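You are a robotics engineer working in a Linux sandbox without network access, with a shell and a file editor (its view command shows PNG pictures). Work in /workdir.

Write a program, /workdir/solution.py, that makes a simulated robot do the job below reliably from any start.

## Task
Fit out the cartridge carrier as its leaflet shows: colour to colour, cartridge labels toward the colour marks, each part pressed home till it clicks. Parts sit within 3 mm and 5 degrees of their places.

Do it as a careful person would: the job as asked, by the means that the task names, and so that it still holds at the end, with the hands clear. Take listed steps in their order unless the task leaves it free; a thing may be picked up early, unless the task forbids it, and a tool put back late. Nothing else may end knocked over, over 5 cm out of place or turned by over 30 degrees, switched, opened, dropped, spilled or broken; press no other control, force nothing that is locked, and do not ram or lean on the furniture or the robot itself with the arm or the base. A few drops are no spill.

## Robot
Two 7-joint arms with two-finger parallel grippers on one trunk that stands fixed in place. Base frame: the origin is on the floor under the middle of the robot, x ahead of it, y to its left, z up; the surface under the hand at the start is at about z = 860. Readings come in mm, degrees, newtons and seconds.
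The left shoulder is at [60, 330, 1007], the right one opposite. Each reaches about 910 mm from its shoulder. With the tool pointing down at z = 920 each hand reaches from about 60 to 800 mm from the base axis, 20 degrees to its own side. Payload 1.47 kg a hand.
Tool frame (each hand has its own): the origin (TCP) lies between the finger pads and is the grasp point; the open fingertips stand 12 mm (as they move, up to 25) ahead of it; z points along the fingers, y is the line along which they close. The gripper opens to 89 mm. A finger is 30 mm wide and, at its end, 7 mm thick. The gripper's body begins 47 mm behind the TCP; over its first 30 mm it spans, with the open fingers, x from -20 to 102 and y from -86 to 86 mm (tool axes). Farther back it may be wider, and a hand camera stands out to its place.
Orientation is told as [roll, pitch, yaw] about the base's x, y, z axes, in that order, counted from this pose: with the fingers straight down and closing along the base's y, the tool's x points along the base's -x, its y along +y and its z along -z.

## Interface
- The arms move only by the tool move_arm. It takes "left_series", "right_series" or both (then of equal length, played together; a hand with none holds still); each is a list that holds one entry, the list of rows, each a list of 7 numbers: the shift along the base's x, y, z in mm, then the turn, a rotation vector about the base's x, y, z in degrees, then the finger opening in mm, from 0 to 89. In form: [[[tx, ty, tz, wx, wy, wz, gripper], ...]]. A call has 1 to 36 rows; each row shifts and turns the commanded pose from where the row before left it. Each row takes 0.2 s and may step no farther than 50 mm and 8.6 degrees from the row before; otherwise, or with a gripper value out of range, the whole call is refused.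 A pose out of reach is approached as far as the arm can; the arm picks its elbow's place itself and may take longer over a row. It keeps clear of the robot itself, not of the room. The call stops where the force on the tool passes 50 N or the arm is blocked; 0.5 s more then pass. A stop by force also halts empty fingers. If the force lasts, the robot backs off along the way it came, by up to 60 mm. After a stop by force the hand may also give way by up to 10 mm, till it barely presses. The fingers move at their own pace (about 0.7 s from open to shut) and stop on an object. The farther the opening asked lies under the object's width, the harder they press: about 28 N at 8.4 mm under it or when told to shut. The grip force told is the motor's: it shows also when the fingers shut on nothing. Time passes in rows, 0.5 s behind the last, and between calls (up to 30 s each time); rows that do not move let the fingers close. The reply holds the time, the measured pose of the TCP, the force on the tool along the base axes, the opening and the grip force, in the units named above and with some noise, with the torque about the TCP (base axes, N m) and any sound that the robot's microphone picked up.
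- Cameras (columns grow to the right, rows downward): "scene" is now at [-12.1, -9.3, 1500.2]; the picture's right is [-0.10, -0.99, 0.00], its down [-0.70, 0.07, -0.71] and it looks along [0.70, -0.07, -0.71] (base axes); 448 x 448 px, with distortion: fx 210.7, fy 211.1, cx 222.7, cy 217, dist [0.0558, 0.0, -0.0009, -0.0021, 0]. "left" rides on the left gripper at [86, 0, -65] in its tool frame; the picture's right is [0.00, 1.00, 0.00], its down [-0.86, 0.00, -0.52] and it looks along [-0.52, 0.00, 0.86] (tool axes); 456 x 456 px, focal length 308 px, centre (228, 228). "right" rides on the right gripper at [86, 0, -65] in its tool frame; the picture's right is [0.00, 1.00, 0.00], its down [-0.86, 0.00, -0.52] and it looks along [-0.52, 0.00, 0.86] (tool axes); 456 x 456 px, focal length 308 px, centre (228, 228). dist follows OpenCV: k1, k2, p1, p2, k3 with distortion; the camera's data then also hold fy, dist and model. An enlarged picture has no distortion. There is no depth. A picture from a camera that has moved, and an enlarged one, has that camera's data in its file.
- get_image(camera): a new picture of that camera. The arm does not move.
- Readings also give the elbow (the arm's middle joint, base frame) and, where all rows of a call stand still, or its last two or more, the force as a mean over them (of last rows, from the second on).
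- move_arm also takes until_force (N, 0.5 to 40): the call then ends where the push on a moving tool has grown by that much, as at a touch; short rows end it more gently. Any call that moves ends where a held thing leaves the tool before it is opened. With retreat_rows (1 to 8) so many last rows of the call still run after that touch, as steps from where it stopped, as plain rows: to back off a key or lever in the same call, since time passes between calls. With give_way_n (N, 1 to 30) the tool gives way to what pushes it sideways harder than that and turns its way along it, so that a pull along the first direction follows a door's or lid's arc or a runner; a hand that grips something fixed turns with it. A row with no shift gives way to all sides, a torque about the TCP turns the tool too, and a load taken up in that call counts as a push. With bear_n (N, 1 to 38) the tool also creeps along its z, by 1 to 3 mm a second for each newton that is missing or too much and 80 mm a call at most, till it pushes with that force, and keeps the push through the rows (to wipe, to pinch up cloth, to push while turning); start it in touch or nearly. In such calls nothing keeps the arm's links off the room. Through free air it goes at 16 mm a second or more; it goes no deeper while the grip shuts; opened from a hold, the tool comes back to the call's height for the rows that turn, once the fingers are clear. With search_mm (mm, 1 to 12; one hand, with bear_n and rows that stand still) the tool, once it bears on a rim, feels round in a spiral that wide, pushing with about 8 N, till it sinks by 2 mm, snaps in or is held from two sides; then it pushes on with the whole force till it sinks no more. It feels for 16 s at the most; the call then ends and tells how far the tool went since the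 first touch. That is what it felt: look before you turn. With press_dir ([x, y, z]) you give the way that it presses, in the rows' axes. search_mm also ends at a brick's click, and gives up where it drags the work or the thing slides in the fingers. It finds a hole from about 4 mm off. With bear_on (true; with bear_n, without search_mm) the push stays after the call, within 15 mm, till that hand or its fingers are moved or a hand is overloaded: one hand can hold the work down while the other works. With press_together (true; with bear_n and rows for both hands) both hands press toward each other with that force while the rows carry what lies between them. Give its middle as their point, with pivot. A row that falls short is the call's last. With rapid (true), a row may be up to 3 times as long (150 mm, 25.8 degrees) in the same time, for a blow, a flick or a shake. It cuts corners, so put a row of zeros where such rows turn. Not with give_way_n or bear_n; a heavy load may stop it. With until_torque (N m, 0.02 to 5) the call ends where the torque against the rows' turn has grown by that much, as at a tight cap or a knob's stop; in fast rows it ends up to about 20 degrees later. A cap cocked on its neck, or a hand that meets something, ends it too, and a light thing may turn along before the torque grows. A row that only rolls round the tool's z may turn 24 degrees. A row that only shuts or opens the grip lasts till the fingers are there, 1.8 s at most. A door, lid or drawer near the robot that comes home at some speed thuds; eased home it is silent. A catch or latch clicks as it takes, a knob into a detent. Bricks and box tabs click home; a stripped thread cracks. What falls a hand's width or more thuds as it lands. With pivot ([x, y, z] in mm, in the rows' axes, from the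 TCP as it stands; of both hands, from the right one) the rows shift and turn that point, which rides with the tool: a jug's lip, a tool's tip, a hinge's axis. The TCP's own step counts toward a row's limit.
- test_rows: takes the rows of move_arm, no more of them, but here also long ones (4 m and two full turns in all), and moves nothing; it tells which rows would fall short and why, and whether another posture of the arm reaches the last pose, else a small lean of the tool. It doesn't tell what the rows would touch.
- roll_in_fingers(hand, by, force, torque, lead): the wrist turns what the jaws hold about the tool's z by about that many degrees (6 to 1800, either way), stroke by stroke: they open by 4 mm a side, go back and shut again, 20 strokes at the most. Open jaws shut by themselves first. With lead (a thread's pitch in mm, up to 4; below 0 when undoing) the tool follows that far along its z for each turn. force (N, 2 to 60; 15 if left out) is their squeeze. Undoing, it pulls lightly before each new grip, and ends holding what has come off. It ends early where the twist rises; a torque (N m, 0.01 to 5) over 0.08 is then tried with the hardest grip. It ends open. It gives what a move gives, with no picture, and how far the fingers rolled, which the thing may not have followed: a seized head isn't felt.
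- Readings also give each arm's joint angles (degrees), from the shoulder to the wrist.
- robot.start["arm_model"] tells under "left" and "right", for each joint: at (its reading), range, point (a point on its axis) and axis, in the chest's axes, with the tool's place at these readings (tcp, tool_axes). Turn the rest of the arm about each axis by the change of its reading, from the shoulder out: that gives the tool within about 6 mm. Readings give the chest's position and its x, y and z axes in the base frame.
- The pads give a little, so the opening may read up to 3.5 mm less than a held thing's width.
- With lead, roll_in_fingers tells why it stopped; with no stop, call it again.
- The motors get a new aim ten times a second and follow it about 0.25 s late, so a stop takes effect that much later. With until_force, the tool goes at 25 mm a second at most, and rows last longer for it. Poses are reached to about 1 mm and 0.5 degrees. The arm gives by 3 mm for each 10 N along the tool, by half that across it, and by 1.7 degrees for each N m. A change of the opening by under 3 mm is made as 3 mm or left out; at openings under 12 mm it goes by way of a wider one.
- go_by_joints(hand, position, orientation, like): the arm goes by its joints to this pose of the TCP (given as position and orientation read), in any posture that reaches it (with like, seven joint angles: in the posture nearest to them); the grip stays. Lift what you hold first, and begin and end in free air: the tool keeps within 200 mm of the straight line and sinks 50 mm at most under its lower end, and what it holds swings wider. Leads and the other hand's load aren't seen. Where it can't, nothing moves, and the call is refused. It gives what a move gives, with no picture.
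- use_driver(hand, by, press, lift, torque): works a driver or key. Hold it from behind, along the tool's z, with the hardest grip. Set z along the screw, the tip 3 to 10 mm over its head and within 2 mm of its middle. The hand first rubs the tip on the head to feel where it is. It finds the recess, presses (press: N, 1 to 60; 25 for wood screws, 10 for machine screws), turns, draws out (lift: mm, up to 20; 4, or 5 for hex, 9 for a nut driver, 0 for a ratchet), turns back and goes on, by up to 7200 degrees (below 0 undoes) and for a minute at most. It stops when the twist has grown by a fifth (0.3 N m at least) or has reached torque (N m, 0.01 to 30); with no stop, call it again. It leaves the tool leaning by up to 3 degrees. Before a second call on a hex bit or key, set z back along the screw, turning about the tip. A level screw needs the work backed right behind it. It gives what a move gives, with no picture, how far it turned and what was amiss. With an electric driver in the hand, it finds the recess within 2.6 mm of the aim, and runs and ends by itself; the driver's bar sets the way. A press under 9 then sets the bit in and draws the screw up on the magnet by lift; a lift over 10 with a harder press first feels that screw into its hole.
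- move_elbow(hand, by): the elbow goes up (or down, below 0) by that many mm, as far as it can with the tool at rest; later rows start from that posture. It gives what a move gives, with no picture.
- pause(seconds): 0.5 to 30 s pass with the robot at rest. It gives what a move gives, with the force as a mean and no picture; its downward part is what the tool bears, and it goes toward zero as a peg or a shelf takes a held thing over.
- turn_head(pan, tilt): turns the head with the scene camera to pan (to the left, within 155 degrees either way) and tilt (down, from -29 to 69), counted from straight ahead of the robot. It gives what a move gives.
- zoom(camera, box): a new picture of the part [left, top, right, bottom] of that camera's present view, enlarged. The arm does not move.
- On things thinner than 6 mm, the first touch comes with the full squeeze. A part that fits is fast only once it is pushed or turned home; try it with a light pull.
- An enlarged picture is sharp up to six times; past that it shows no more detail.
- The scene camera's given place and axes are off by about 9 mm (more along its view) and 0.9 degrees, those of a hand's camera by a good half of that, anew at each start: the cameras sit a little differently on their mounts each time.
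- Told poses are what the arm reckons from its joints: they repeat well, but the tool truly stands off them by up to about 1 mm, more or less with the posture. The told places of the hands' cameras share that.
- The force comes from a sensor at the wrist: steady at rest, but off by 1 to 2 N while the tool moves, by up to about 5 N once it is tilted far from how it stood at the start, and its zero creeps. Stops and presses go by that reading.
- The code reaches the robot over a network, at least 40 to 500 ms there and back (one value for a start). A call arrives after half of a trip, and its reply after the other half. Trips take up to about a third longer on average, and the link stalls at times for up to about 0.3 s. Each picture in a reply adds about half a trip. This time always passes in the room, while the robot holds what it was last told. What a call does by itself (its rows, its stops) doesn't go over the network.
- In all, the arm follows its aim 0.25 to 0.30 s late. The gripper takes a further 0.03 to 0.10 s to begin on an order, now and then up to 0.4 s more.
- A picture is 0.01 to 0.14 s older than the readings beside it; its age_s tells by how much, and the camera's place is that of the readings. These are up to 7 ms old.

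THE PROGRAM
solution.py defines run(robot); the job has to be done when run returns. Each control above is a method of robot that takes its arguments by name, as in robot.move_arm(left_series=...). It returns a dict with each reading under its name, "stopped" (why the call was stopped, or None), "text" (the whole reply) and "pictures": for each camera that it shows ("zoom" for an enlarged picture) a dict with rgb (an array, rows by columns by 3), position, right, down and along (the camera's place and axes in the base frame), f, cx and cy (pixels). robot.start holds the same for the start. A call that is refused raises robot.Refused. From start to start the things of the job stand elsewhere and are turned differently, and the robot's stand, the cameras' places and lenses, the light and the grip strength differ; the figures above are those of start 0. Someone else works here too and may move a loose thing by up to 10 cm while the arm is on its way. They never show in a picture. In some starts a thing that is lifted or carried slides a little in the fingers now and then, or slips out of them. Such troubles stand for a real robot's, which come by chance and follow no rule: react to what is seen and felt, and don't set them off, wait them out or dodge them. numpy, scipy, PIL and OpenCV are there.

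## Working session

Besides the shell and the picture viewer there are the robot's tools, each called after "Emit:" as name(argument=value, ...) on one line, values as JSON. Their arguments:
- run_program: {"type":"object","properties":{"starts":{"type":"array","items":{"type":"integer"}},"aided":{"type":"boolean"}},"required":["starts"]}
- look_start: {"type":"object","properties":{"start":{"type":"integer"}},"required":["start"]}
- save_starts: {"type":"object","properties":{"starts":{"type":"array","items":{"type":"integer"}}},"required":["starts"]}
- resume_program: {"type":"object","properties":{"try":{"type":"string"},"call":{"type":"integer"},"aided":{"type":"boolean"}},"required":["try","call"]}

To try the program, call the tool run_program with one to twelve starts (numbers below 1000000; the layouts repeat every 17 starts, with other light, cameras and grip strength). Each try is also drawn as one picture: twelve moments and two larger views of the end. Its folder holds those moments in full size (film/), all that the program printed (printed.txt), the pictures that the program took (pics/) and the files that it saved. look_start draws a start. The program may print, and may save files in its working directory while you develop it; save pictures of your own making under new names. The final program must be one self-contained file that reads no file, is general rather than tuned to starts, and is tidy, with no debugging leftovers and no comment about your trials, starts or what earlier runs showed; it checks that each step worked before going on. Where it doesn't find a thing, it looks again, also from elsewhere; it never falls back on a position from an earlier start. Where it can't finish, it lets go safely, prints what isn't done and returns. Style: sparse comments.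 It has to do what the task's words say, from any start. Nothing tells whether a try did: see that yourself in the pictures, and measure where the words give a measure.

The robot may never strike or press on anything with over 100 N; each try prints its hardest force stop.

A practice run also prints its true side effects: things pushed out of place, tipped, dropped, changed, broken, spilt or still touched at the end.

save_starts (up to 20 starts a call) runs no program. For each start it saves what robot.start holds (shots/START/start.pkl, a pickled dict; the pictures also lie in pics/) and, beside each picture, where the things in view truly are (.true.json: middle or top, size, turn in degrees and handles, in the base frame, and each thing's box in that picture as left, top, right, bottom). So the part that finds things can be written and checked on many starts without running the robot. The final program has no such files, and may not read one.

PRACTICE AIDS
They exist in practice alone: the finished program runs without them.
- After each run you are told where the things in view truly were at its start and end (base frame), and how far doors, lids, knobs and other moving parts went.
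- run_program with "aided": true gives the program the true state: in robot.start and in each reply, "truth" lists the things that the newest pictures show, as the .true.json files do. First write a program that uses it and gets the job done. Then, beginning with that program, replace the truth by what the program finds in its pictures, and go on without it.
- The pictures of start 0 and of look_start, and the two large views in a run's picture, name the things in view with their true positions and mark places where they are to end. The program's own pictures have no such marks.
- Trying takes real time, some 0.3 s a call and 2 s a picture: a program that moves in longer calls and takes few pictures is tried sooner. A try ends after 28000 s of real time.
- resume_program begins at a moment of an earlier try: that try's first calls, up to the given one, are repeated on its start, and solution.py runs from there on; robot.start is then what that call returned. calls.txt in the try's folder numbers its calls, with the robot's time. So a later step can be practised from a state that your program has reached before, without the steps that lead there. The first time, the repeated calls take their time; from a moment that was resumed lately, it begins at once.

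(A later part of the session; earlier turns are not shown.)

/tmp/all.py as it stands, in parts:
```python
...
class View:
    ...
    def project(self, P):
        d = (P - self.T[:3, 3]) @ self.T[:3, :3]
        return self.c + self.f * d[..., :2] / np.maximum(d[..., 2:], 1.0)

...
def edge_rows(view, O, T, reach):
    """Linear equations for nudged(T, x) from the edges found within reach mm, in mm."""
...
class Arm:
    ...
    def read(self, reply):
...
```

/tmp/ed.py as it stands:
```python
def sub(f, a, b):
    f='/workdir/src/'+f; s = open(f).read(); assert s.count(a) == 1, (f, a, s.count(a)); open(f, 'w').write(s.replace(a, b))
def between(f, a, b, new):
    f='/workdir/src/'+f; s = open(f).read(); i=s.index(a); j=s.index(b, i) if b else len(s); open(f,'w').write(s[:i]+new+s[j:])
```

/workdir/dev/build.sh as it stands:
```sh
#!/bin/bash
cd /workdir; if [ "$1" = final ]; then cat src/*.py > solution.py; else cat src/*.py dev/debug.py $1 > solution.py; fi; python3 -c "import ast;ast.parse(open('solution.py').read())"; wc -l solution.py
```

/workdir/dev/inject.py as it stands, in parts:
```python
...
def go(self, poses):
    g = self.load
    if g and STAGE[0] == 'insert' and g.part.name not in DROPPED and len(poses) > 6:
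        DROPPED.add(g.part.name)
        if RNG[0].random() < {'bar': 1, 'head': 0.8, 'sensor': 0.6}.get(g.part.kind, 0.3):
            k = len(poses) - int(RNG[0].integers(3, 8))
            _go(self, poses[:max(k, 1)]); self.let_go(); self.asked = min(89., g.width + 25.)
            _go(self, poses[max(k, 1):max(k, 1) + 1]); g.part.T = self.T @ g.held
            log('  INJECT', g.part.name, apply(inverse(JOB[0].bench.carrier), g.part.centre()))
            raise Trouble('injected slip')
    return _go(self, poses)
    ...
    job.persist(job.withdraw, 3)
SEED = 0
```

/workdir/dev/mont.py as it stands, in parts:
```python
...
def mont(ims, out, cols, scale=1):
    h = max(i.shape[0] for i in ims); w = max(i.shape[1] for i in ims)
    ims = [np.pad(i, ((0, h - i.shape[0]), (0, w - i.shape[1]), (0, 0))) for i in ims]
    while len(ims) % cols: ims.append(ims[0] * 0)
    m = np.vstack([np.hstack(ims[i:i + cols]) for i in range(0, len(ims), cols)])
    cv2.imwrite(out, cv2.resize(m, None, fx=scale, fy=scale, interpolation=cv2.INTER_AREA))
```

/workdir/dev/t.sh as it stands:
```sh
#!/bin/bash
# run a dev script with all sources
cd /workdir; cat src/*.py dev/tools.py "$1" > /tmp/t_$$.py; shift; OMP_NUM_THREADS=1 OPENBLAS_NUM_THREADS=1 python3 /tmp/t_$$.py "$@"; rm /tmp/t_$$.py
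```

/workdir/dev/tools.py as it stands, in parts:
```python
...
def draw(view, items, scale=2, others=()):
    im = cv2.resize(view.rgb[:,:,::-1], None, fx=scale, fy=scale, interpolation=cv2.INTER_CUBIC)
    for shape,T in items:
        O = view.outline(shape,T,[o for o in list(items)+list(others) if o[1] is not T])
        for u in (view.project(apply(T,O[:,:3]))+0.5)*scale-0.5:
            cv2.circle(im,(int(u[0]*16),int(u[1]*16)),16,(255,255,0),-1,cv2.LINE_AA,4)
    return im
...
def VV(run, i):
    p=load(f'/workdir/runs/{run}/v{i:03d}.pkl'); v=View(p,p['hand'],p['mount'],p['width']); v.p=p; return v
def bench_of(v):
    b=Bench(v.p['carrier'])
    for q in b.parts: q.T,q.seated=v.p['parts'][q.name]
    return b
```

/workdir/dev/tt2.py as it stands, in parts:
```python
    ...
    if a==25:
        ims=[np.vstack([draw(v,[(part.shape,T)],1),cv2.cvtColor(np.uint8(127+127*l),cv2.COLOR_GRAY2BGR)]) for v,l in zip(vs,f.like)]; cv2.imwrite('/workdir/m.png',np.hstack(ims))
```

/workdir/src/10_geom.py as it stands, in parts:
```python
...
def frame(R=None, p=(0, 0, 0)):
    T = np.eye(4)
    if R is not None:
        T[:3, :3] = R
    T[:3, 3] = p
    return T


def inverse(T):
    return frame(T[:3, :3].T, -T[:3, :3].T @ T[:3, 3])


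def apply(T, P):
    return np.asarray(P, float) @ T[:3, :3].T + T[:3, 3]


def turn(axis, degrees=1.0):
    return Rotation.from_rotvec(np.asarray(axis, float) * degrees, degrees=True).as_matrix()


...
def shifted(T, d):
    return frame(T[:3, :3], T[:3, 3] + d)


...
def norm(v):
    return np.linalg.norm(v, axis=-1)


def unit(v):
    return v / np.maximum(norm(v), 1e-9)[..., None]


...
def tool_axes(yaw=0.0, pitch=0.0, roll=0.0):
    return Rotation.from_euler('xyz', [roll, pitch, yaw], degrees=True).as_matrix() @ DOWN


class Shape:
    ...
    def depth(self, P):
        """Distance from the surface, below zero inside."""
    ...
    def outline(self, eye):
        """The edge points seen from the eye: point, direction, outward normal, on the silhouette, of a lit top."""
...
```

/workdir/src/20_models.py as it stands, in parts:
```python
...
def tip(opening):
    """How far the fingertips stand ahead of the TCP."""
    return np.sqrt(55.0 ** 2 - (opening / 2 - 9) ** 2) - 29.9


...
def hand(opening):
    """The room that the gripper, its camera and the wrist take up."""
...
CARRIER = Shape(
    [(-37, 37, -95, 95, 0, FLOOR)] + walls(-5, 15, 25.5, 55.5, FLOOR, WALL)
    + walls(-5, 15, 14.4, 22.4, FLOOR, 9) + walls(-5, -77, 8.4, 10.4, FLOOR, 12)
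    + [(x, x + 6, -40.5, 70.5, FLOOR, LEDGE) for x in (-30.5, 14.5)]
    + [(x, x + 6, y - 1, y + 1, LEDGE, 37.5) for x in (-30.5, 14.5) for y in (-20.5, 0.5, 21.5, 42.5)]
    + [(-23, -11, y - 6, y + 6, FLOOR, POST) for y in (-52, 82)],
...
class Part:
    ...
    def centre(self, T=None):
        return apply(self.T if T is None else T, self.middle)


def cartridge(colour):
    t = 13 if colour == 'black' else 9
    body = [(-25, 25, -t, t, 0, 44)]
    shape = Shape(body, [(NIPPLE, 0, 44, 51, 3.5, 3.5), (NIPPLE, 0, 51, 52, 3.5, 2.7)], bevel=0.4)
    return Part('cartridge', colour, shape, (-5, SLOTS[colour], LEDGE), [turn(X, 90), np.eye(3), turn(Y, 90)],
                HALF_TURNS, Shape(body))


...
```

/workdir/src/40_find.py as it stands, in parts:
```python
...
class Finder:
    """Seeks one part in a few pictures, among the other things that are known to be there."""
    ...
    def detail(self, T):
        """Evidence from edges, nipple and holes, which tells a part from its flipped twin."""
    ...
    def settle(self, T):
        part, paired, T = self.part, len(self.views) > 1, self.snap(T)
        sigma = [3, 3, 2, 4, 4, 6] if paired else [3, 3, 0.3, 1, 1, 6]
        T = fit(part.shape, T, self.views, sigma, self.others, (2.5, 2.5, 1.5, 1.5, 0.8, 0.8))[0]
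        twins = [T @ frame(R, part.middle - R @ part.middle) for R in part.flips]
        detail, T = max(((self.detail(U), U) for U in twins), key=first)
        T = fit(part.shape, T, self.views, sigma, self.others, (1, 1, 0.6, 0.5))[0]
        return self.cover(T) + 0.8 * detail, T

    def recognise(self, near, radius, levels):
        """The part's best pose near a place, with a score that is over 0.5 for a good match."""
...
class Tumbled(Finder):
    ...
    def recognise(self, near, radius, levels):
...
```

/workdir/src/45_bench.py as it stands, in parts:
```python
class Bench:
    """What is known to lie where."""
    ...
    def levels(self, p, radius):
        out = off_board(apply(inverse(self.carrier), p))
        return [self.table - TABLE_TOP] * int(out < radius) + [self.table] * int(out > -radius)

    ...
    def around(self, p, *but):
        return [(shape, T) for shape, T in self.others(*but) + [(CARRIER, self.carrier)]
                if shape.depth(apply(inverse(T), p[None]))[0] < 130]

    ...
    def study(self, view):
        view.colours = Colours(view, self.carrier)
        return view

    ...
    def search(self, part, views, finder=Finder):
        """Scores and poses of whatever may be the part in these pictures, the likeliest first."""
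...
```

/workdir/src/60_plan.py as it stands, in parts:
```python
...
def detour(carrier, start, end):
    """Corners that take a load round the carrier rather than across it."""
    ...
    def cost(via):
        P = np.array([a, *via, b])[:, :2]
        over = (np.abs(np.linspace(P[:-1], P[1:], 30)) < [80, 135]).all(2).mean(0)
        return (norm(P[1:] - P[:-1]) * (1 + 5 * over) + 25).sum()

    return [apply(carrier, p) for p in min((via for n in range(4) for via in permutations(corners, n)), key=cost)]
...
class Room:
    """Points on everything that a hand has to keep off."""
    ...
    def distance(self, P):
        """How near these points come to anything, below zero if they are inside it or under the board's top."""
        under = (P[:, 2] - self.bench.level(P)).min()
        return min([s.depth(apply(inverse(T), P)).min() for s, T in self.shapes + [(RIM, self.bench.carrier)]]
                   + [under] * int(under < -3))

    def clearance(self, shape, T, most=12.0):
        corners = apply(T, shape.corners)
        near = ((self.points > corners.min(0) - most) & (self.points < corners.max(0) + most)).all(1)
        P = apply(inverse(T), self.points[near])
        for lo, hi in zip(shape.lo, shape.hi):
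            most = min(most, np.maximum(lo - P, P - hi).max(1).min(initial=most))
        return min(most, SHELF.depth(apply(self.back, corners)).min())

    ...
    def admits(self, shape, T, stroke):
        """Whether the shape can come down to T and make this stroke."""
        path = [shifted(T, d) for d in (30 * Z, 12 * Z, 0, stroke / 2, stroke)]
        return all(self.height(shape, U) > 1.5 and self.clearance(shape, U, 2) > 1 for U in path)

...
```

```bash
cd /workdir && python3 - <<'E'
exec(open('/tmp/ed.py').read())
sub('60_plan.py', """        over = (np.abs(np.linspace(P[:-1], P[1:], 30)) < [80, 135]).all(2).mean(0)
        return (norm(P[1:] - P[:-1]) * (1 + 5 * over) + 25).sum()
""", """        out = (np.abs(np.linspace(P[:-1], P[1:], 60)) - CARRIER.hi[0, :2]).max(2)
        return (norm(P[1:] - P[:-1]) * (1 + 5 * (out < 40) + 40 * (out < 10)).mean(0) + 25).sum()
""")
E
cat > dev/trap.py <<'E'
b=Bench(frame(None,[572,-64,866]))
for part in b.parts:
  print(part.name,[ [np.int32(np.round(apply(inverse(b.carrier),p)[:2])).tolist() for p in detour(b.carrier,apply(b.carrier,[*s,50]),apply(b.carrier,part.seat[:3,3]))] for s in [(-20,-200),(-105,-30),(-20,220),(70,-40)]])
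E
time dev/t.sh dev/trap.py
```

```text
amber head [[[-85, -140], [-85, 15]], [[-85, 15]], [[-85, 140], [-85, 15]], [[85, -40], [85, 15]]]
orange sensor [[], [[-85, -77]], [[-85, 140], [-85, -77]], [[85, -40], [85, -77]]]
black cartridge [[[-85, -140], [-85, 57]], [[-85, 57]], [[-85, 140], [-85, 57]], [[85, -40], [85, 57]]]
grey cartridge [[[-85, -140], [-85, 32]], [[-85, 32]], [[-85, 140], [-85, 32]], [[85, -40], [85, 32]]]
blue cartridge [[[-85, -140], [-85, 11]], [[-85, 11]], [[-85, 140], [-85, 11]], [[85, -40], [85, 11]]]
pink cartridge [[[-85, -140], [-85, -10]], [[-85, -10]], [[-85, 140], [-85, -10]], []]
yellow cartridge [[[-85, -140], [-85, -31]], [], [[-85, 140], [-85, -31]], []]
black connector [[[85, -140], [85, 57]], [[-85, 140], [85, 140], [85, 57]], [[85, 140], [85, 57]], [[85, -40], [85, 57]]]
grey connector [[[85, -140], [85, 32]], [[-85, 140], [85, 140], [85, 32]], [[85, 140], [85, 32]], [[85, -40], [85, 32]]]
blue connector [[[85, -140], [85, 11]], [[-85, -140], [85, -140], [85, 11]], [[85, 140], [85, 11]], [[85, -40], [85, 11]]]
pink connector [[[85, -140], [85, -10]], [[-85, -140], [85, -140], [85, -10]], [[85, 140], [85, -10]], [[85, -40], [85, -10]]]
yellow connector [[[85, -140], [85, -31]], [[-85, -140], [85, -140], [85, -31]], [[85, 140], [85, -31]], []]
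white bar [[[-85, -140], [-85, 15]], [[-85, 15]], [[-85, 140], [-85, 15]], [[85, -140], [-85, -140], [-85, 15]]]
real	0m5.707s
user	0m5.364s
sys	0m0.261s
```

```bash
cd /workdir && cat > dev/trap.py <<'E'
b=Bench(frame(None,[572,-64,866]))
for p in b.parts[:11]: p.seated=True
part=b.parts[11]; part.T=b.carrier@frame(None,[5,-52,3])
room=Room(b,part); skin=apply(part.T,part.shape.skin); res=[]
for ang in (0,-30,-60):
  way=14*turn(Z,ang)@X
  print(ang,[round(room.distance(skin+s*way),1) for s in (0,.3,.6,.9)])
  for opening in (0,60):
    shape=hand(opening)
    for yaw in range(0,360,30):
      for ly in (0,25,-25,45,-45):
        for lx in (0,20,-20,35,-35):
          R=tool_axes(yaw)@turn(X,lx)@turn(Y,ly)
          tipc=np.array([[a,s*(opening/2+t),tip(opening)] for a in (-15,15) for s in (-1,1) for t in (0,8.5)])@R.T
          low=tipc[tipc[:,2]<tipc[:,2].min()+1].mean(0)
          for z in (10,23):
            T=frame(R,apply(part.T,z*Z)-low-3*unit(way))
            n=0
            while shape.depth(apply(inverse(T),skin)).min()<1.0 and n<12: T=shifted(T,-1.5*unit(way)); n+=1
            if n<12 and room.clearance(shape,T,2)>0.5 and room.admits(shape,T,way): res.append((ang,opening,yaw,ly,lx,z,n))
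print(len(res),res[:40])
E
time dev/t.sh dev/trap.py
```

```text
0 [np.float64(0.0), np.float64(0.0), np.float64(0.0), np.float64(0.0)]
-30 [np.float64(0.0), np.float64(0.0), np.float64(0.0), np.float64(0.0)]
-60 [np.float64(0.0), np.float64(0.0), np.float64(0.0), np.float64(0.0)]
0 []
real	0m41.754s
user	0m41.195s
sys	0m0.276s
```

```bash
cd /workdir && for r in 022_start50 022_start34; do echo == $r; grep -E "pick <(stand|shift)|SLIP|inspect.*cartridge|held pic.*" runs/$r/log.txt | grep -E -A2 "pick <(stand|shift) .* cartridge" | cut -c1-190 | grep -v '^--'; done
```

```text
== 022_start50
[146 337] pick <stand black cartridge right w50 o64 at [498.2 -76.5 896.8] lean 19 yaw -167>
[156 359]    held pic 42 0.63 [-0.1 -0.1 -0.1] [ 0.5  0.  -0.1] true-est [-0.5 -0.3 -0.1] tilt 5/5
[165 378]   inspect black cartridge True pic 44 [466.7 -17.8 888.4] [-0.0, -0.0, -1.0] true-est [-1.6 -0.2  7.6] tilt 0/179
[165 378] pick <stand black cartridge right w50 o64 at [460.   -6.  911.6] lean 25 yaw -59>
[176 404]    held pic 46 0.80 [0.4 0.  0.6] [-0.7  0.7  0.7] true-est [0.1 7.4 0.9] tilt 90/89
[185 425]   inspect black cartridge True pic 48 [347.5 -19.9 873. ] [0.0, 1.0, 0.0] true-est [-0.6 -0.1  0. ] tilt 90/90
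[185 425] pick <stand black cartridge right w50 o64 at [347.7  -6.3 888.4] lean 25 yaw -91>
[195 444]    held pic 50 0.68 [ 0.1  0.1 -0.2] [ 0.2 -0.6  0.4] true-est [-0.7 -0.1  0.8] tilt 0/1
[204 464]   inspect black cartridge True pic 52 [346.8  40.6 882. ] [-0.0, -0.0, 1.0] true-est [-0.8 -0.6  0. ] tilt 0/0
[230 507] pick <shift grey cartridge right w50 o64 at [531.1  87.2 890.2] lean 0 yaw -115>
[240 534]    held pic 59 0.83 [0.5 0.  0.3] [-0.3  1.   0.2] true-est [-0.4 -0.4 -0.3] tilt 90/91
[249 550]   inspect grey cartridge True pic 61 [467.5 -19.8 875. ] [-0.9, 0.4, -0.0] true-est [-0.9  0.1  0. ] tilt 90/90
[249 550] pick <stand grey cartridge right w50 o64 at [455.2 -14.1 894.4] lean 25 yaw -25>
[260 575]    held pic 63 0.72 [0.3 0.1 0.4] [-0.5  0.7  0.4] true-est [-0.4  0.5  2.4] tilt 1/1
[271 601]   inspect grey cartridge True pic 66 [466.9 -79.5 888. ] [0.0, 0.0, 1.0] true-est [-0.9 -0.5  0. ] tilt 0/0
[297 657] pick <stand blue cartridge left w50 o64 at [614.1 160.1 894.4] lean 25 yaw -99>
[307 676]    held pic 73 0.69 [0.5 0.2 0.5] [0.1 1.1 0.1] true-est [ 0.3 -0.1  2. ] tilt 1/1
[316 696]   inspect blue cartridge True pic 75 [466.1 -20.2 888. ] [0.0, 0.0, 1.0] true-est [-0.1  0.2  0. ] tilt 0/0
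[343 748] pick <stand pink cartridge left w50 o64 at [585.2 213.4 894.4] lean 25 yaw 175>
[353 770]    held pic 82 0.69 [-0.1  0.2 -0. ] [-0.   0.5  0. ] true-est [0.5 0.1 1.6] tilt 1/1
[365 793]   inspect pink cartridge True pic 84 [466.8 -20.2 888. ] [-0.0, 0.0, 1.0] true-est [0.2 0.2 0. ] tilt 0/0
[392 846] pick <stand yellow cartridge left w50 o64 at [473.4 129.4 894.4] lean 25 yaw 105>
[402 871]    held pic 91 0.70 [ 0.  -0.   0.1] [0.  0.5 0.1] true-est [-0.4  0.   1.7] tilt 0/0
[411 891]   inspect yellow cartridge True pic 93 [377.1  99.9 881.4] [-0.0, -0.0, -1.0] true-est [-0.1  0.1  8.6] tilt 0/180
[411 891] pick <stand yellow cartridge left w18 o32 at [384.6  87.4 906.2] lean 25 yaw 120>
[421 914]    held pic 95 0.86 [-0.2 -0.  -0.2] [ 0.4 -0.3 -0.1] true-est [-5.  -7.1  1.9] tilt 90/90
[430 932]   inspect yellow cartridge True pic 97 [536.7 159.4 891. ] [-0.5, -0.9, -0.0] true-est [0.2 0.1 0. ] tilt 90/90
[430 932] pick <stand yellow cartridge left w18 o32 at [529.6 146.7 918.7] lean 25 yaw 61>
[440 957]    held pic 99 0.76 [ 0.1 -0.1 -0.1] [ 0.5 -0.3 -0.2] true-est [0.2 0.4 1.3] tilt 0/1
[449 977]   inspect yellow cartridge True pic 101 [466.1 190.6 888. ] [0.0, -0.0, 1.0] true-est [-0.1  0.4  0. ] tilt 0/0
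== 022_start34
[122 327] pick <shift black cartridge right w50 o64 at [773.6  21.2 888. ] lean 45 yaw 175>
[132 357]    held pic 36 0.85 [-0.6 -0.1 -0.1] [ 0.1  0.5 -0. ] true-est [ 0.2 -1.4 -0.8] tilt 90/89
[141 377]   inspect black cartridge True pic 38 [426.7  20.1 872.9] [0.4, -0.9, -0.0] true-est [-0.4  0.5  0.1] tilt 90/90
[141 377] pick <stand black cartridge left w50 o64 at [432.4   7.8 900.3] lean 25 yaw 115>
[155 414]    held pic 40 0.60 [ 0.4 -0.   0.1] [ 0.2 -0.4  0.3] true-est [0.3 0.1 0.5] tilt 0/1
[164 435]   inspect black cartridge True pic 42 [396.1 -39.4 881.9] [-0.0, -0.0, 1.0] true-est [0.9 0.4 0.1] tilt 0/0
[191 494] pick <stand grey cartridge left w50 o64 at [527.8  70.1 894.3] lean 25 yaw 61>
[202 524]    held pic 49 0.64 [ 0.3 -0.2  0.3] [0.3 0.1 0. ] true-est [0.3 0.2 1. ] tilt 0/0
[213 553]   inspect grey cartridge True pic 52 [426.2  20.8 881.9] [-0.0, 0.0, 1.0] true-est [0.8 0.2 0.1] tilt 0/0
[243 623] pick <shift blue cartridge right w50 o64 at [690.  -65.1 912.1] lean 12 yaw -159>
[253 652]    held pic 59 0.76 [-0.2  0.1 -0.1] [-0.1 -0.2  0.3] true-est [-0.1  0.   0.7] tilt 0/0
[262 670]   inspect blue cartridge True pic 61 [515.7  50.3 887.9] [-0.0, 0.0, 1.0] true-est [ 0.3 -0.3  0.1] tilt 0/0
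[286 723] pick <stand pink cartridge right w50 o64 at [589.5 108.2 894.3] lean 25 yaw -5>
[298 759]    held pic 68 0.66 [0.5 0.  0.6] [0.1 0.8 0.2] true-est [-0.2  0.1  1.4] tilt 0/1
[307 780]   inspect pink cartridge True pic 70 [516.3  50.7 887.8] [-0.0, -0.0, -1.0] true-est [-0.2  0.4  8.2] tilt 0/179
[307 780] pick <stand pink cartridge left w18 o32 at [529.   57.8 912.8] lean 25 yaw -152>
[318 813]    held pic 72 0.86 [0.3 0.1 0.4] [-0.2  0.6 -0.1] true-est [7.9 4.9 1.2] tilt 90/90
[327 835]   inspect pink cartridge True pic 74 [426.9  21.  884.9] [0.9, 0.5, 0.0] true-est [ 0.7 -0.   0.1] tilt 90/90
[327 835] pick <stand pink cartridge right w18 o32 at [439.5  28.3 912.6] lean 25 yaw -150>
[338 864]    held pic 76 0.69 [0.  0.  0.2] [-0.   0.4  0.3] true-est [-0.8 -0.8  1.2] tilt 0/0
[347 885]   inspect pink cartridge True pic 78 [426.2  80.5 881.9] [-0.0, 0.0, 1.0] true-est [-0.2  0.5  0.1] tilt 0/0
[377 952] pick <stand yellow cartridge right w50 o64 at [527.3 167.7 900.3] lean 25 yaw 7>
[389 987]    held pic 85 0.69 [0.5 0.1 0.5] [-0.5  0.5  0.5] true-est [-0.3  0.8  1.2] tilt 1/1
[401 1020]   inspect yellow cartridge True pic 87 [550.2  79.4 887.9] [-0.0, -0.0, 1.0] true-est [0.8 0.6 0.1] tilt 0/0
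```

```bash
cd /workdir && grep -hE "inspect .* tilt (0|1|2)/1[67][0-9]|inspect .* tilt (0|1|2)/180" runs/0{15,16,17,18,19,20,22}_*/log.txt -H | cut -c1-170; grep -c "inspect .*cartridge.* tilt 0/" runs/0{17,20,22}_*/log.txt | awk -F: '{s+=$2} END{print s}'; cat > dev/flip.py <<'E'
ims=[]
for spec in sys.argv[1:]:
    run,ii,name=spec.split(':'); views=[VV(run,int(i)) for i in ii.split(',')]; b=bench_of(views[-1])
    part=next(p for p in b.parts if p.name==name+' cartridge'); [b.study(v) for v in views]; p=part.centre()
    F=Finder(part,views,b.around(p,part)); s,T=F.recognise(p,20,b.levels(p,12))
    print(spec,round(s,2),T[:3,2],T[:3,0],'prior',part.T[:3,2],part.T[:3,0])
    for R in part.flips:
        U=T@frame(R,part.middle-R@part.middle)
        e=[(edge_rows(v,v.outline(part.shape,U,F.others),U,0.7)[2]-0.3).sum()/len(part.shape.edges)*2 for v in views]
        print('   ',U[:3,2],U[:3,0],round(F.detail(U),3),np.array(e))
    for v in views:
        c=np.int32(v.project(p)*2); im=np.pad(draw(v,[(part.shape,T)]),((200,200),(200,200),(0,0))); ims.append(im[c[1]:c[1]+400,c[0]:c[0]+400])
mont(ims,'/workdir/m.png',3)
E
dev/t.sh dev/flip.py 022_start50:43,44:black 022_start50:92,93:yellow 022_start34:69,70:pink
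```

```text
runs/017_start3/log.txt:[187 526]   inspect black cartridge True pic 46 [425.   -7.9 880.9] [-0.0, 0.0, -1.0] true-est [-0.  -1.1  9.1] tilt 0/180
runs/020_start27/log.txt:[498 1283]   inspect pink cartridge True pic 119 [375.1   7.7 881.1] [0.0, 0.0, -1.0] true-est [-0.1  1.3  8.9] tilt 0/180
runs/020_start28/log.txt:[697 1566]   inspect blue cartridge True pic 147 [350.4 218.6 877.9] [-0.0, 0.0, -1.0] true-est [-0.3 -0.7 12.1] tilt 0/178
runs/020_start28/log.txt:[814 1862]   inspect pink cartridge True pic 174 [378.3 130.4 878.6] [0.0, 0.0, -1.0] true-est [-1.4 -0.4 11.4] tilt 0/179
runs/020_start28/log.txt:[859 1977]   inspect pink cartridge True pic 186 [377.2  10.8 878.1] [-0.0, -0.0, -1.0] true-est [-1.1 -0.8 11.9] tilt 0/179
runs/020_start29/log.txt:[262 733]   inspect black cartridge True pic 66 [311.1   9.8 881.2] [-0.0, 0.0, -1.0] true-est [0.9 0.2 8.8] tilt 0/180
runs/020_start31/log.txt:[298 830]   inspect grey cartridge True pic 73 [425.7  -7.1 881.9] [0.0, 0.0, -1.0] true-est [ 0.2 -0.9  8.1] tilt 0/180
runs/020_start31/log.txt:[571 1576]   inspect yellow cartridge True pic 132 [425.2  20.5 881.9] [-0.0, -0.0, -1.0] true-est [ 0.8 -0.5  8.1] tilt 0/180
runs/022_start34/log.txt:[307 780]   inspect pink cartridge True pic 70 [516.3  50.7 887.8] [-0.0, -0.0, -1.0] true-est [-0.2  0.4  8.2] tilt 0/179
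runs/022_start50/log.txt:[165 378]   inspect black cartridge True pic 44 [466.7 -17.8 888.4] [-0.0, -0.0, -1.0] true-est [-1.6 -0.2  7.6] tilt 0/179
runs/022_start50/log.txt:[411 891]   inspect yellow cartridge True pic 93 [377.1  99.9 881.4] [-0.0, -0.0, -1.0] true-est [-0.1  0.1  8.6] tilt 0/180
138
022_start50:43,44:black 0.77 [-0.02 -0.   -1.  ] [ 0.86  0.51 -0.02] prior [ 0.04 -0.08  1.  ] [-0.86 -0.51 -0.  ]
    [-0.02 -0.   -1.  ] [ 0.86  0.51 -0.02] 0.317 [0.37 0.26]
    [0.02 0.   1.  ] [ 0.86  0.51 -0.02] 0.097 [0.25 0.15]
    [0.02 0.   1.  ] [-0.86 -0.51  0.02] 0.306 [0.28 0.18]
    [-0.02 -0.   -1.  ] [-0.86 -0.51  0.02] 0.317 [0.37 0.26]
022_start50:92,93:yellow 0.92 [-0.01 -0.   -1.  ] [-0.5   0.86  0.  ] prior [0.01 0.01 1.  ] [-0.5   0.86 -0.  ]
    [-0.01 -0.   -1.  ] [-0.5   0.86  0.  ] 0.374 [0.39 0.36]
    [0.01 0.   1.  ] [-0.5   0.86  0.  ] 0.346 [0.34 0.32]
    [0.01 0.   1.  ] [ 0.5  -0.86 -0.  ] 0.004 [0.28 0.26]
    [-0.01 -0.   -1.  ] [ 0.5  -0.86 -0.  ] 0.374 [0.39 0.36]
022_start34:69,70:pink 0.85 [-0.   -0.01 -1.  ] [-0.88 -0.48  0.01] prior [-0.01  0.02  1.  ] [-0.87 -0.49  0.  ]
    [-0.   -0.01 -1.  ] [-0.88 -0.48  0.01] 0.336 [0.28 0.39]
    [0.   0.01 1.  ] [-0.88 -0.48  0.01] 0.334 [0.2  0.31]
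    [0.   0.01 1.  ] [ 0.88  0.48 -0.01] 0.075 [0.14 0.26]
    [-0.   -0.01 -1.  ] [ 0.88  0.48 -0.01] 0.336 [0.28 0.39]
```

View /workdir/m.png

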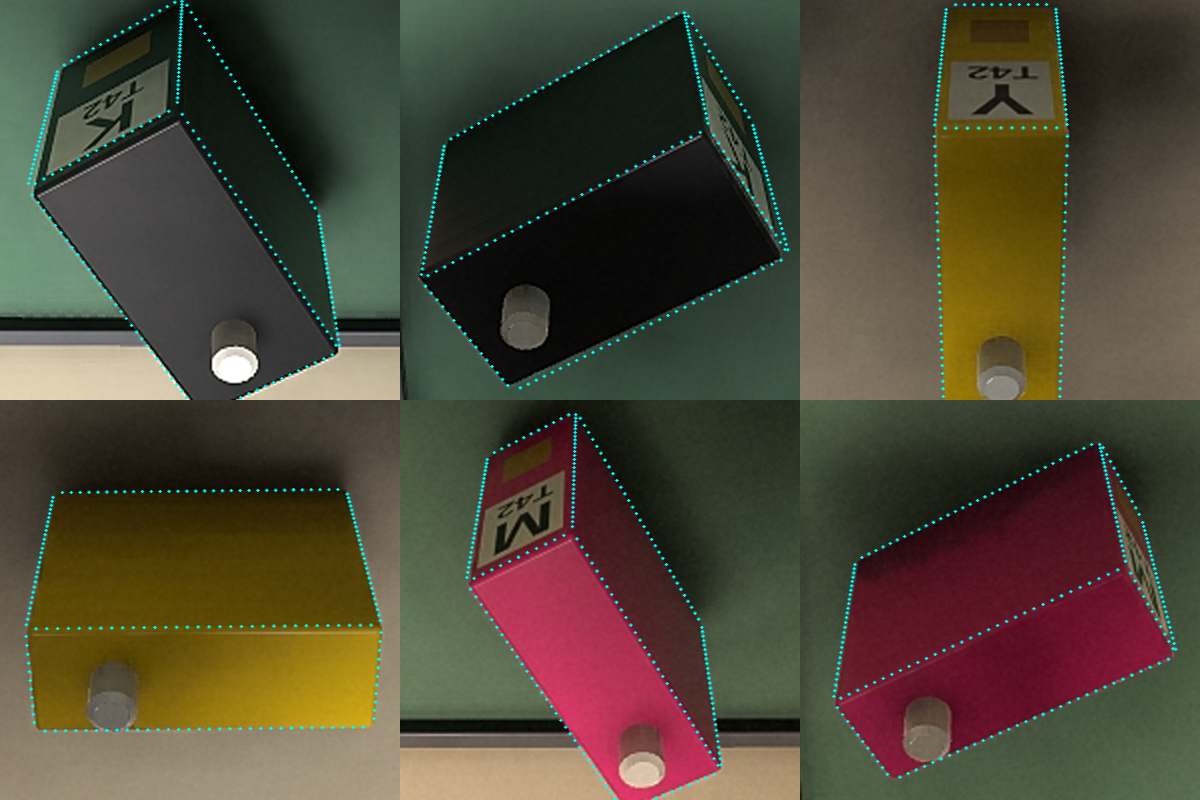

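```bash
cd /workdir && python3 - <<'E'
exec(open('/tmp/ed.py').read())
sub('40_find.py', """        twins = [T @ frame(R, part.middle - R @ part.middle) for R in part.flips]
        detail, T = max(((self.detail(U), U) for U in twins), key=first)
""", """        twins = [T @ frame(R, part.middle - R @ part.middle) for R in part.flips]
        floor = apply(T, part.face.corners)[:, 2].min() - 4 if part.kind == 'cartridge' else 0
        detail, T = max(((self.detail(U), U) for U in twins if apply(U, part.shape.corners)[:, 2].min() > floor), key=first)
""")
E
grep -n "floor" src/*.py | cut -c1-140; python3 - <<'E'
exec(open('/tmp/ed.py').read())
sub('40_find.py', """        twins = [T @ frame(R, part.middle - R @ part.middle) for R in part.flips]
        floor = apply(T, part.face.corners)[:, 2].min() - 4 if part.kind == 'cartridge' else 0
        detail, T = max(((self.detail(U), U) for U in twins if apply(U, part.shape.corners)[:, 2].min() > floor), key=first)
""", """        twins = [T @ frame(R, part.middle - R @ part.middle) for R in part.flips]
        lowest = np.array([apply(U, part.shape.corners)[:, 2].min() for U in twins])
        detail, T = max(((self.detail(U), U) for U, z in zip(twins, lowest) if z > lowest.max() - 4), key=first)
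""")
E
dev/t.sh dev/flip.py 022_start50:43,44:black 022_start50:92,93:yellow 022_start34:69,70:pink | grep -v '^  '; cat dev/inspect_test.py; cat dev/sum.sh
```

```text
src/40_find.py:251:        floor = apply(T, part.face.corners)[:, 2].min() - 4 if part.kind == 'cartridge' else 0
src/40_find.py:252:        detail, T = max(((self.detail(U), U) for U in twins if apply(U, part.shape.corners)[:, 2].min() > floor), key=fir
022_start50:43,44:black 0.75 [ 0.02 -0.    1.  ] [-0.86 -0.51  0.02] prior [ 0.04 -0.08  1.  ] [-0.86 -0.51 -0.  ]
022_start50:92,93:yellow 0.91 [0.01 0.   1.  ] [-0.5   0.86  0.  ] prior [0.01 0.01 1.  ] [-0.5   0.86 -0.  ]
022_start34:69,70:pink 0.85 [0.   0.01 1.  ] [-0.88 -0.48  0.01] prior [-0.01  0.02  1.  ] [-0.87 -0.49  0.  ]
import re
only=sys.argv[2] if len(sys.argv)>2 else ''
if 'nosnap' in sys.argv: Finder.snap=lambda s,T:T
rows=[]; seen=set()
for run in sorted(glob.glob('runs/'+sys.argv[1])):
    run=run[5:]; last=0; txt=open(f'runs/{run}/log.txt').read().splitlines()
    for n,l in enumerate(txt):
        m=re.search(r'inspect (\w+ \w+) True pic (\d+)',l)
        if not m or not re.search(only,m[1]): continue
        N=int(m[2]); vs=[VV(run,N-1),VV(run,N)]
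        b=bench_of(vs[0]); part=next(p for p in b.parts if p.name==m[1]); p=part.centre()
        key=(run,m[1],*np.round(p/8))
        if key in seen: continue
        seen.add(key)
        th=vs[1].p['truth']
        if not th: continue
        th=th.get('things',th) if isinstance(th,dict) else th
        t=[t for t in th if t['name']==tname(part)]
        if not t: continue
        t=t[0]
        for v in vs: b.study(v)
        f=Finder(part,vs,b.around(p,part)); t0=time.time()
        s,T=f.recognise(p,20,b.levels(p,12))
        if T is None: print(run,N,part.name,'NONE'); continue
        e=np.array(t['centre'])-apply(T,Z*part.size[2]/2); tilt=np.degrees(np.arccos(np.clip(T[2,2],-1,1)))
        rows.append((run,N,part.name,s,f.detail(T),e,tilt-t.get('tilt',0),time.time()-t0))
for run in sorted({r[0] for r in rows}):
    R=[r for r in rows if r[0]==run]; off=np.median([r[5] for r in R],0) if len(R)>4 else np.zeros(3)
    for r in R:
        if norm(r[5]-off)>2.2 or (abs(r[6])>4 and 'bar' not in r[2]) or r[3]<0.5 or r[4]<0: print(r[0],r[1],r[2],'s %.2f det %.2f'%r[3:5],r[5]-off,'%.0f'%r[6])
print(len(rows),'mean score %.3f det %.3f time %.2f'%tuple(np.mean([(r[3],r[4],r[7]) for r in rows],0)))
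#!/bin/bash
# sum.sh NNN [regex] : troubles of a batch
for d in /workdir/runs/$1_*; do echo "== $(basename $d)"; grep -E "${2:-TROUBLE|SLIP|INJECT|REFUSED|Trace|GIVEN|\] shove|PRESS.*False}" $d/log.txt | grep -v 'slipped out\|injected slip' | sed -e 's/tool y.*secs/secs/' -e 's/TROUBLE in //' -e 's/^\[\([0-9]*\) [0-9]*\] */\1 /' -e 's/  */ /g' | cut -c1-${W:-70} | awk '{k=$0; sub(/^[0-9]* /,"",k); if(k==p){c++} else {if(c)printf " x%d", c+1; c=0; printf "%s%s", (NR>1?"; ":""), $0}; p=k} END{if(c)printf " x%d", c+1; print ""}'; done
```

```bash
cd /workdir && cat > dev/mine.py <<'E'
import sys,glob,re,numpy as np
for d in sorted(glob.glob('/workdir/runs/%s_*'%sys.argv[1])):
    L=open(d+'/log.txt').read().splitlines(); seq={}; bad=[]
    for l in L:
        m=re.search(r'\] pick <(\w+) (\w+) (\w+)',l)
        if m: seq.setdefault(m[2][:3]+'.'+m[3][:3],[]).append(m[1][1] if m[1]!='fit' else 'F')
        m=re.search(r'\] shove (\w+) (\w+)',l)
        if m: seq.setdefault(m[1][:3]+'.'+m[2][:3],[]).append('>')
        m=re.search(r'SLIP (\w+) (\w+)',l)
        if m: seq[m[1][:3]+'.'+m[2][:3]].append('!')
        m=re.search(r'INJECT (\w+) (\w+)',l)
        if m: seq[m[1][:3]+'.'+m[2][:3]].append('#')
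        m=re.search(r'inspect (\w+ \w+) (\w+) pic (\d+).*true-est \[(.*?)\] tilt (\S+)/(\d+)',l)
        if m:
            e=np.array(m[4].split(),float)
            if m[2]=='False' or np.linalg.norm(e)>2.3 or (m[5]!='None' and abs(float(m[5])-float(m[6]))>6): bad.append('%s %s p%s %s %s/%s'%(m[1],m[2],m[3],e,m[5],m[6]))
    print(d.split('/')[-1],' '.join('%s:%s'%(k,''.join(v)) for k,v in seq.items() if ''.join(v) not in('F','tF')),'surveys',sum('] survey' in l for l in L),'byj',sum('by_joints' in l for l in L))
    for b in bad[:int(sys.argv[2]) if len(sys.argv)>2 else 8]: print('    ',b)
E
python3 dev/mine.py 022
```

```text
022_start34 bla.car:htF blu.car:hF pin.car:tttF bla.con:htF gre.con:htF pin.con:>tF yel.con:htF surveys 1 byj 6
     pink cartridge True p70 [-0.2  0.4  8.2] 0/179
022_start38 ora.sen:htF bla.car:htF blu.car:htF bla.con:htF gre.con:>ht!htF blu.con:htF pin.con:ht!tF surveys 1 byj 8
022_start40 pin.car:htF blu.con:htF yel.con:htF surveys 1 byj 5
022_start44 amb.hea:hF ora.sen:htF bla.car:htF pin.car:htF yel.car:htF gre.con:htF blu.con:htF pin.con:>htF yel.con:htF surveys 1 byj 8
022_start45 pin.con:>tF yel.con:htF surveys 1 byj 5
022_start46 ora.sen:htF bla.car:htF pin.car:htF yel.car:htF bla.con:>htF blu.con:htF yel.con:htF whi.bar:hF surveys 1 byj 3
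022_start47 ora.sen:htF pin.car:htF bla.con:htF blu.con:>tF yel.con:htF surveys 1 byj 5
022_start50 amb.hea:F!F bla.car:tttF gre.car:htF yel.car:tttF bla.con:ht!tF gre.con:htF yel.con:t!tF whi.bar:hF surveys 1 byj 3
     black cartridge True p44 [-1.6 -0.2  7.6] 0/179
     yellow cartridge True p93 [-0.1  0.1  8.6] 0/180
```

```bash
cd /workdir && grep -E "not where it was|grip missed|in the way of|inspect \w+ \w+ False" runs/0{12,13,14,15,16,17,18,19,22}_*/log.txt | cut -c6-170 | head -30
```

```text
012_start10/log.txt:[60 173] TROUBLE in pick the grip missed
012_start10/log.txt:[68 190] TROUBLE in pick it is not where it was
012_start10/log.txt:[80 219] TROUBLE in pick the grip missed
012_start10/log.txt:[84 225]   inspect amber head False pic 28 T[688.   93.9 859.8] z[-0.0, -0.0, 1.0] true-est [ 58.  -62.9   0.2] tilt 0/0
012_start10/log.txt:[613 1339] TROUBLE in pick it is not where it was
012_start10/log.txt:[616 1342]   inspect grey connector False pic 144 T[313.8 -24.9 859.8] z[0.0, -0.0, 1.0] true-est [ 0.2 -1.1 -0.3] tilt 0/0
014_start0/log.txt:[138 344]   inspect black cartridge False pic 37 [ 515.6 -367.4  877.8] [-0.6, -0.8, -0.0] true-est [-1.3 -0.3  1.2] tilt 90/90
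014_start0/log.txt:[153 382] TROUBLE in pick the grip missed
014_start0/log.txt:[557 1293]   inspect pink connector False pic 126 [433.3 -99.4 866.1] [-0.8, 0.6, -0.1] true-est [ 21.7 -17.6  -0.1] tilt 94/94
014_start0/log.txt:[573 1331]   inspect pink connector False pic 131 [432.7 -98.3 866. ] [-0.8, 0.6, -0.1] true-est [ 24.3 -20.7  -0. ] tilt 94/93
014_start0/log.txt:[589 1370]   inspect pink connector False pic 136 [ 433.3 -101.1  865.7] [-0.8, 0.5, -0.1] true-est [ 23.7 -18.9   0.3] tilt 94/93
014_start0/log.txt:[605 1408]   inspect pink connector False pic 141 [ 431.  -106.7  866.7] [-0.9, 0.4, -0.1] true-est [ 26.  -13.3  -0.7] tilt 94/94
014_start0/log.txt:[621 1446]   inspect pink connector False pic 146 [ 429.7 -109.5  866. ] [-0.9, 0.3, -0.1] true-est [ 27.3 -11.5  -0. ] tilt 94/94
014_start0/log.txt:[637 1483]   inspect pink connector False pic 151 [ 429.  -114.6  866.1] [-1.0, 0.2, -0.1] true-est [29.  -7.4 -0.1] tilt 94/94
014_start10/log.txt:[55 162] TROUBLE in pick it is not where it was
014_start10/log.txt:[62 180] TROUBLE in pick it is not where it was
014_start10/log.txt:[69 199] TROUBLE in pick it is not where it was
014_start10/log.txt:[76 217] TROUBLE in pick it is not where it was
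014_start10/log.txt:[83 235] TROUBLE in pick it is not where it was
014_start10/log.txt:[90 254] TROUBLE in pick it is not where it was
014_start10/log.txt:[97 272] TROUBLE in pick it is not where it was
014_start10/log.txt:[104 290] TROUBLE in pick it is not where it was
014_start10/log.txt:[111 308] TROUBLE in pick it is not where it was
014_start10/log.txt:[118 328] TROUBLE in pick it is not where it was
014_start5/log.txt:[59 177] TROUBLE in pick it is not where it was
014_start5/log.txt:[66 192] TROUBLE in pick it is not where it was
014_start5/log.txt:[73 208] TROUBLE in pick it is not where it was
014_start5/log.txt:[80 223] TROUBLE in pick it is not where it was
014_start5/log.txt:[87 238] TROUBLE in pick it is not where it was
014_start5/log.txt:[94 254] TROUBLE in pick it is not where it was
```

```bash
cd /workdir && sed -i "s/{'bar': 1, 'head': 0.8, 'sensor': 0.6}.get(g.part.kind, 0.3)/{'bar': 0.8, 'head': 0.7, 'sensor': 0.6, 'connector': 0.45}.get(g.part.kind, 0.2)/; s/integers(3, 8)/integers(3, 7)/; s/^SEED = 0/SEED = 5/" dev/inject.py && cp -r src /tmp/src_024 && dev/build.sh dev/inject.py
```

```text
1976 solution.py
```

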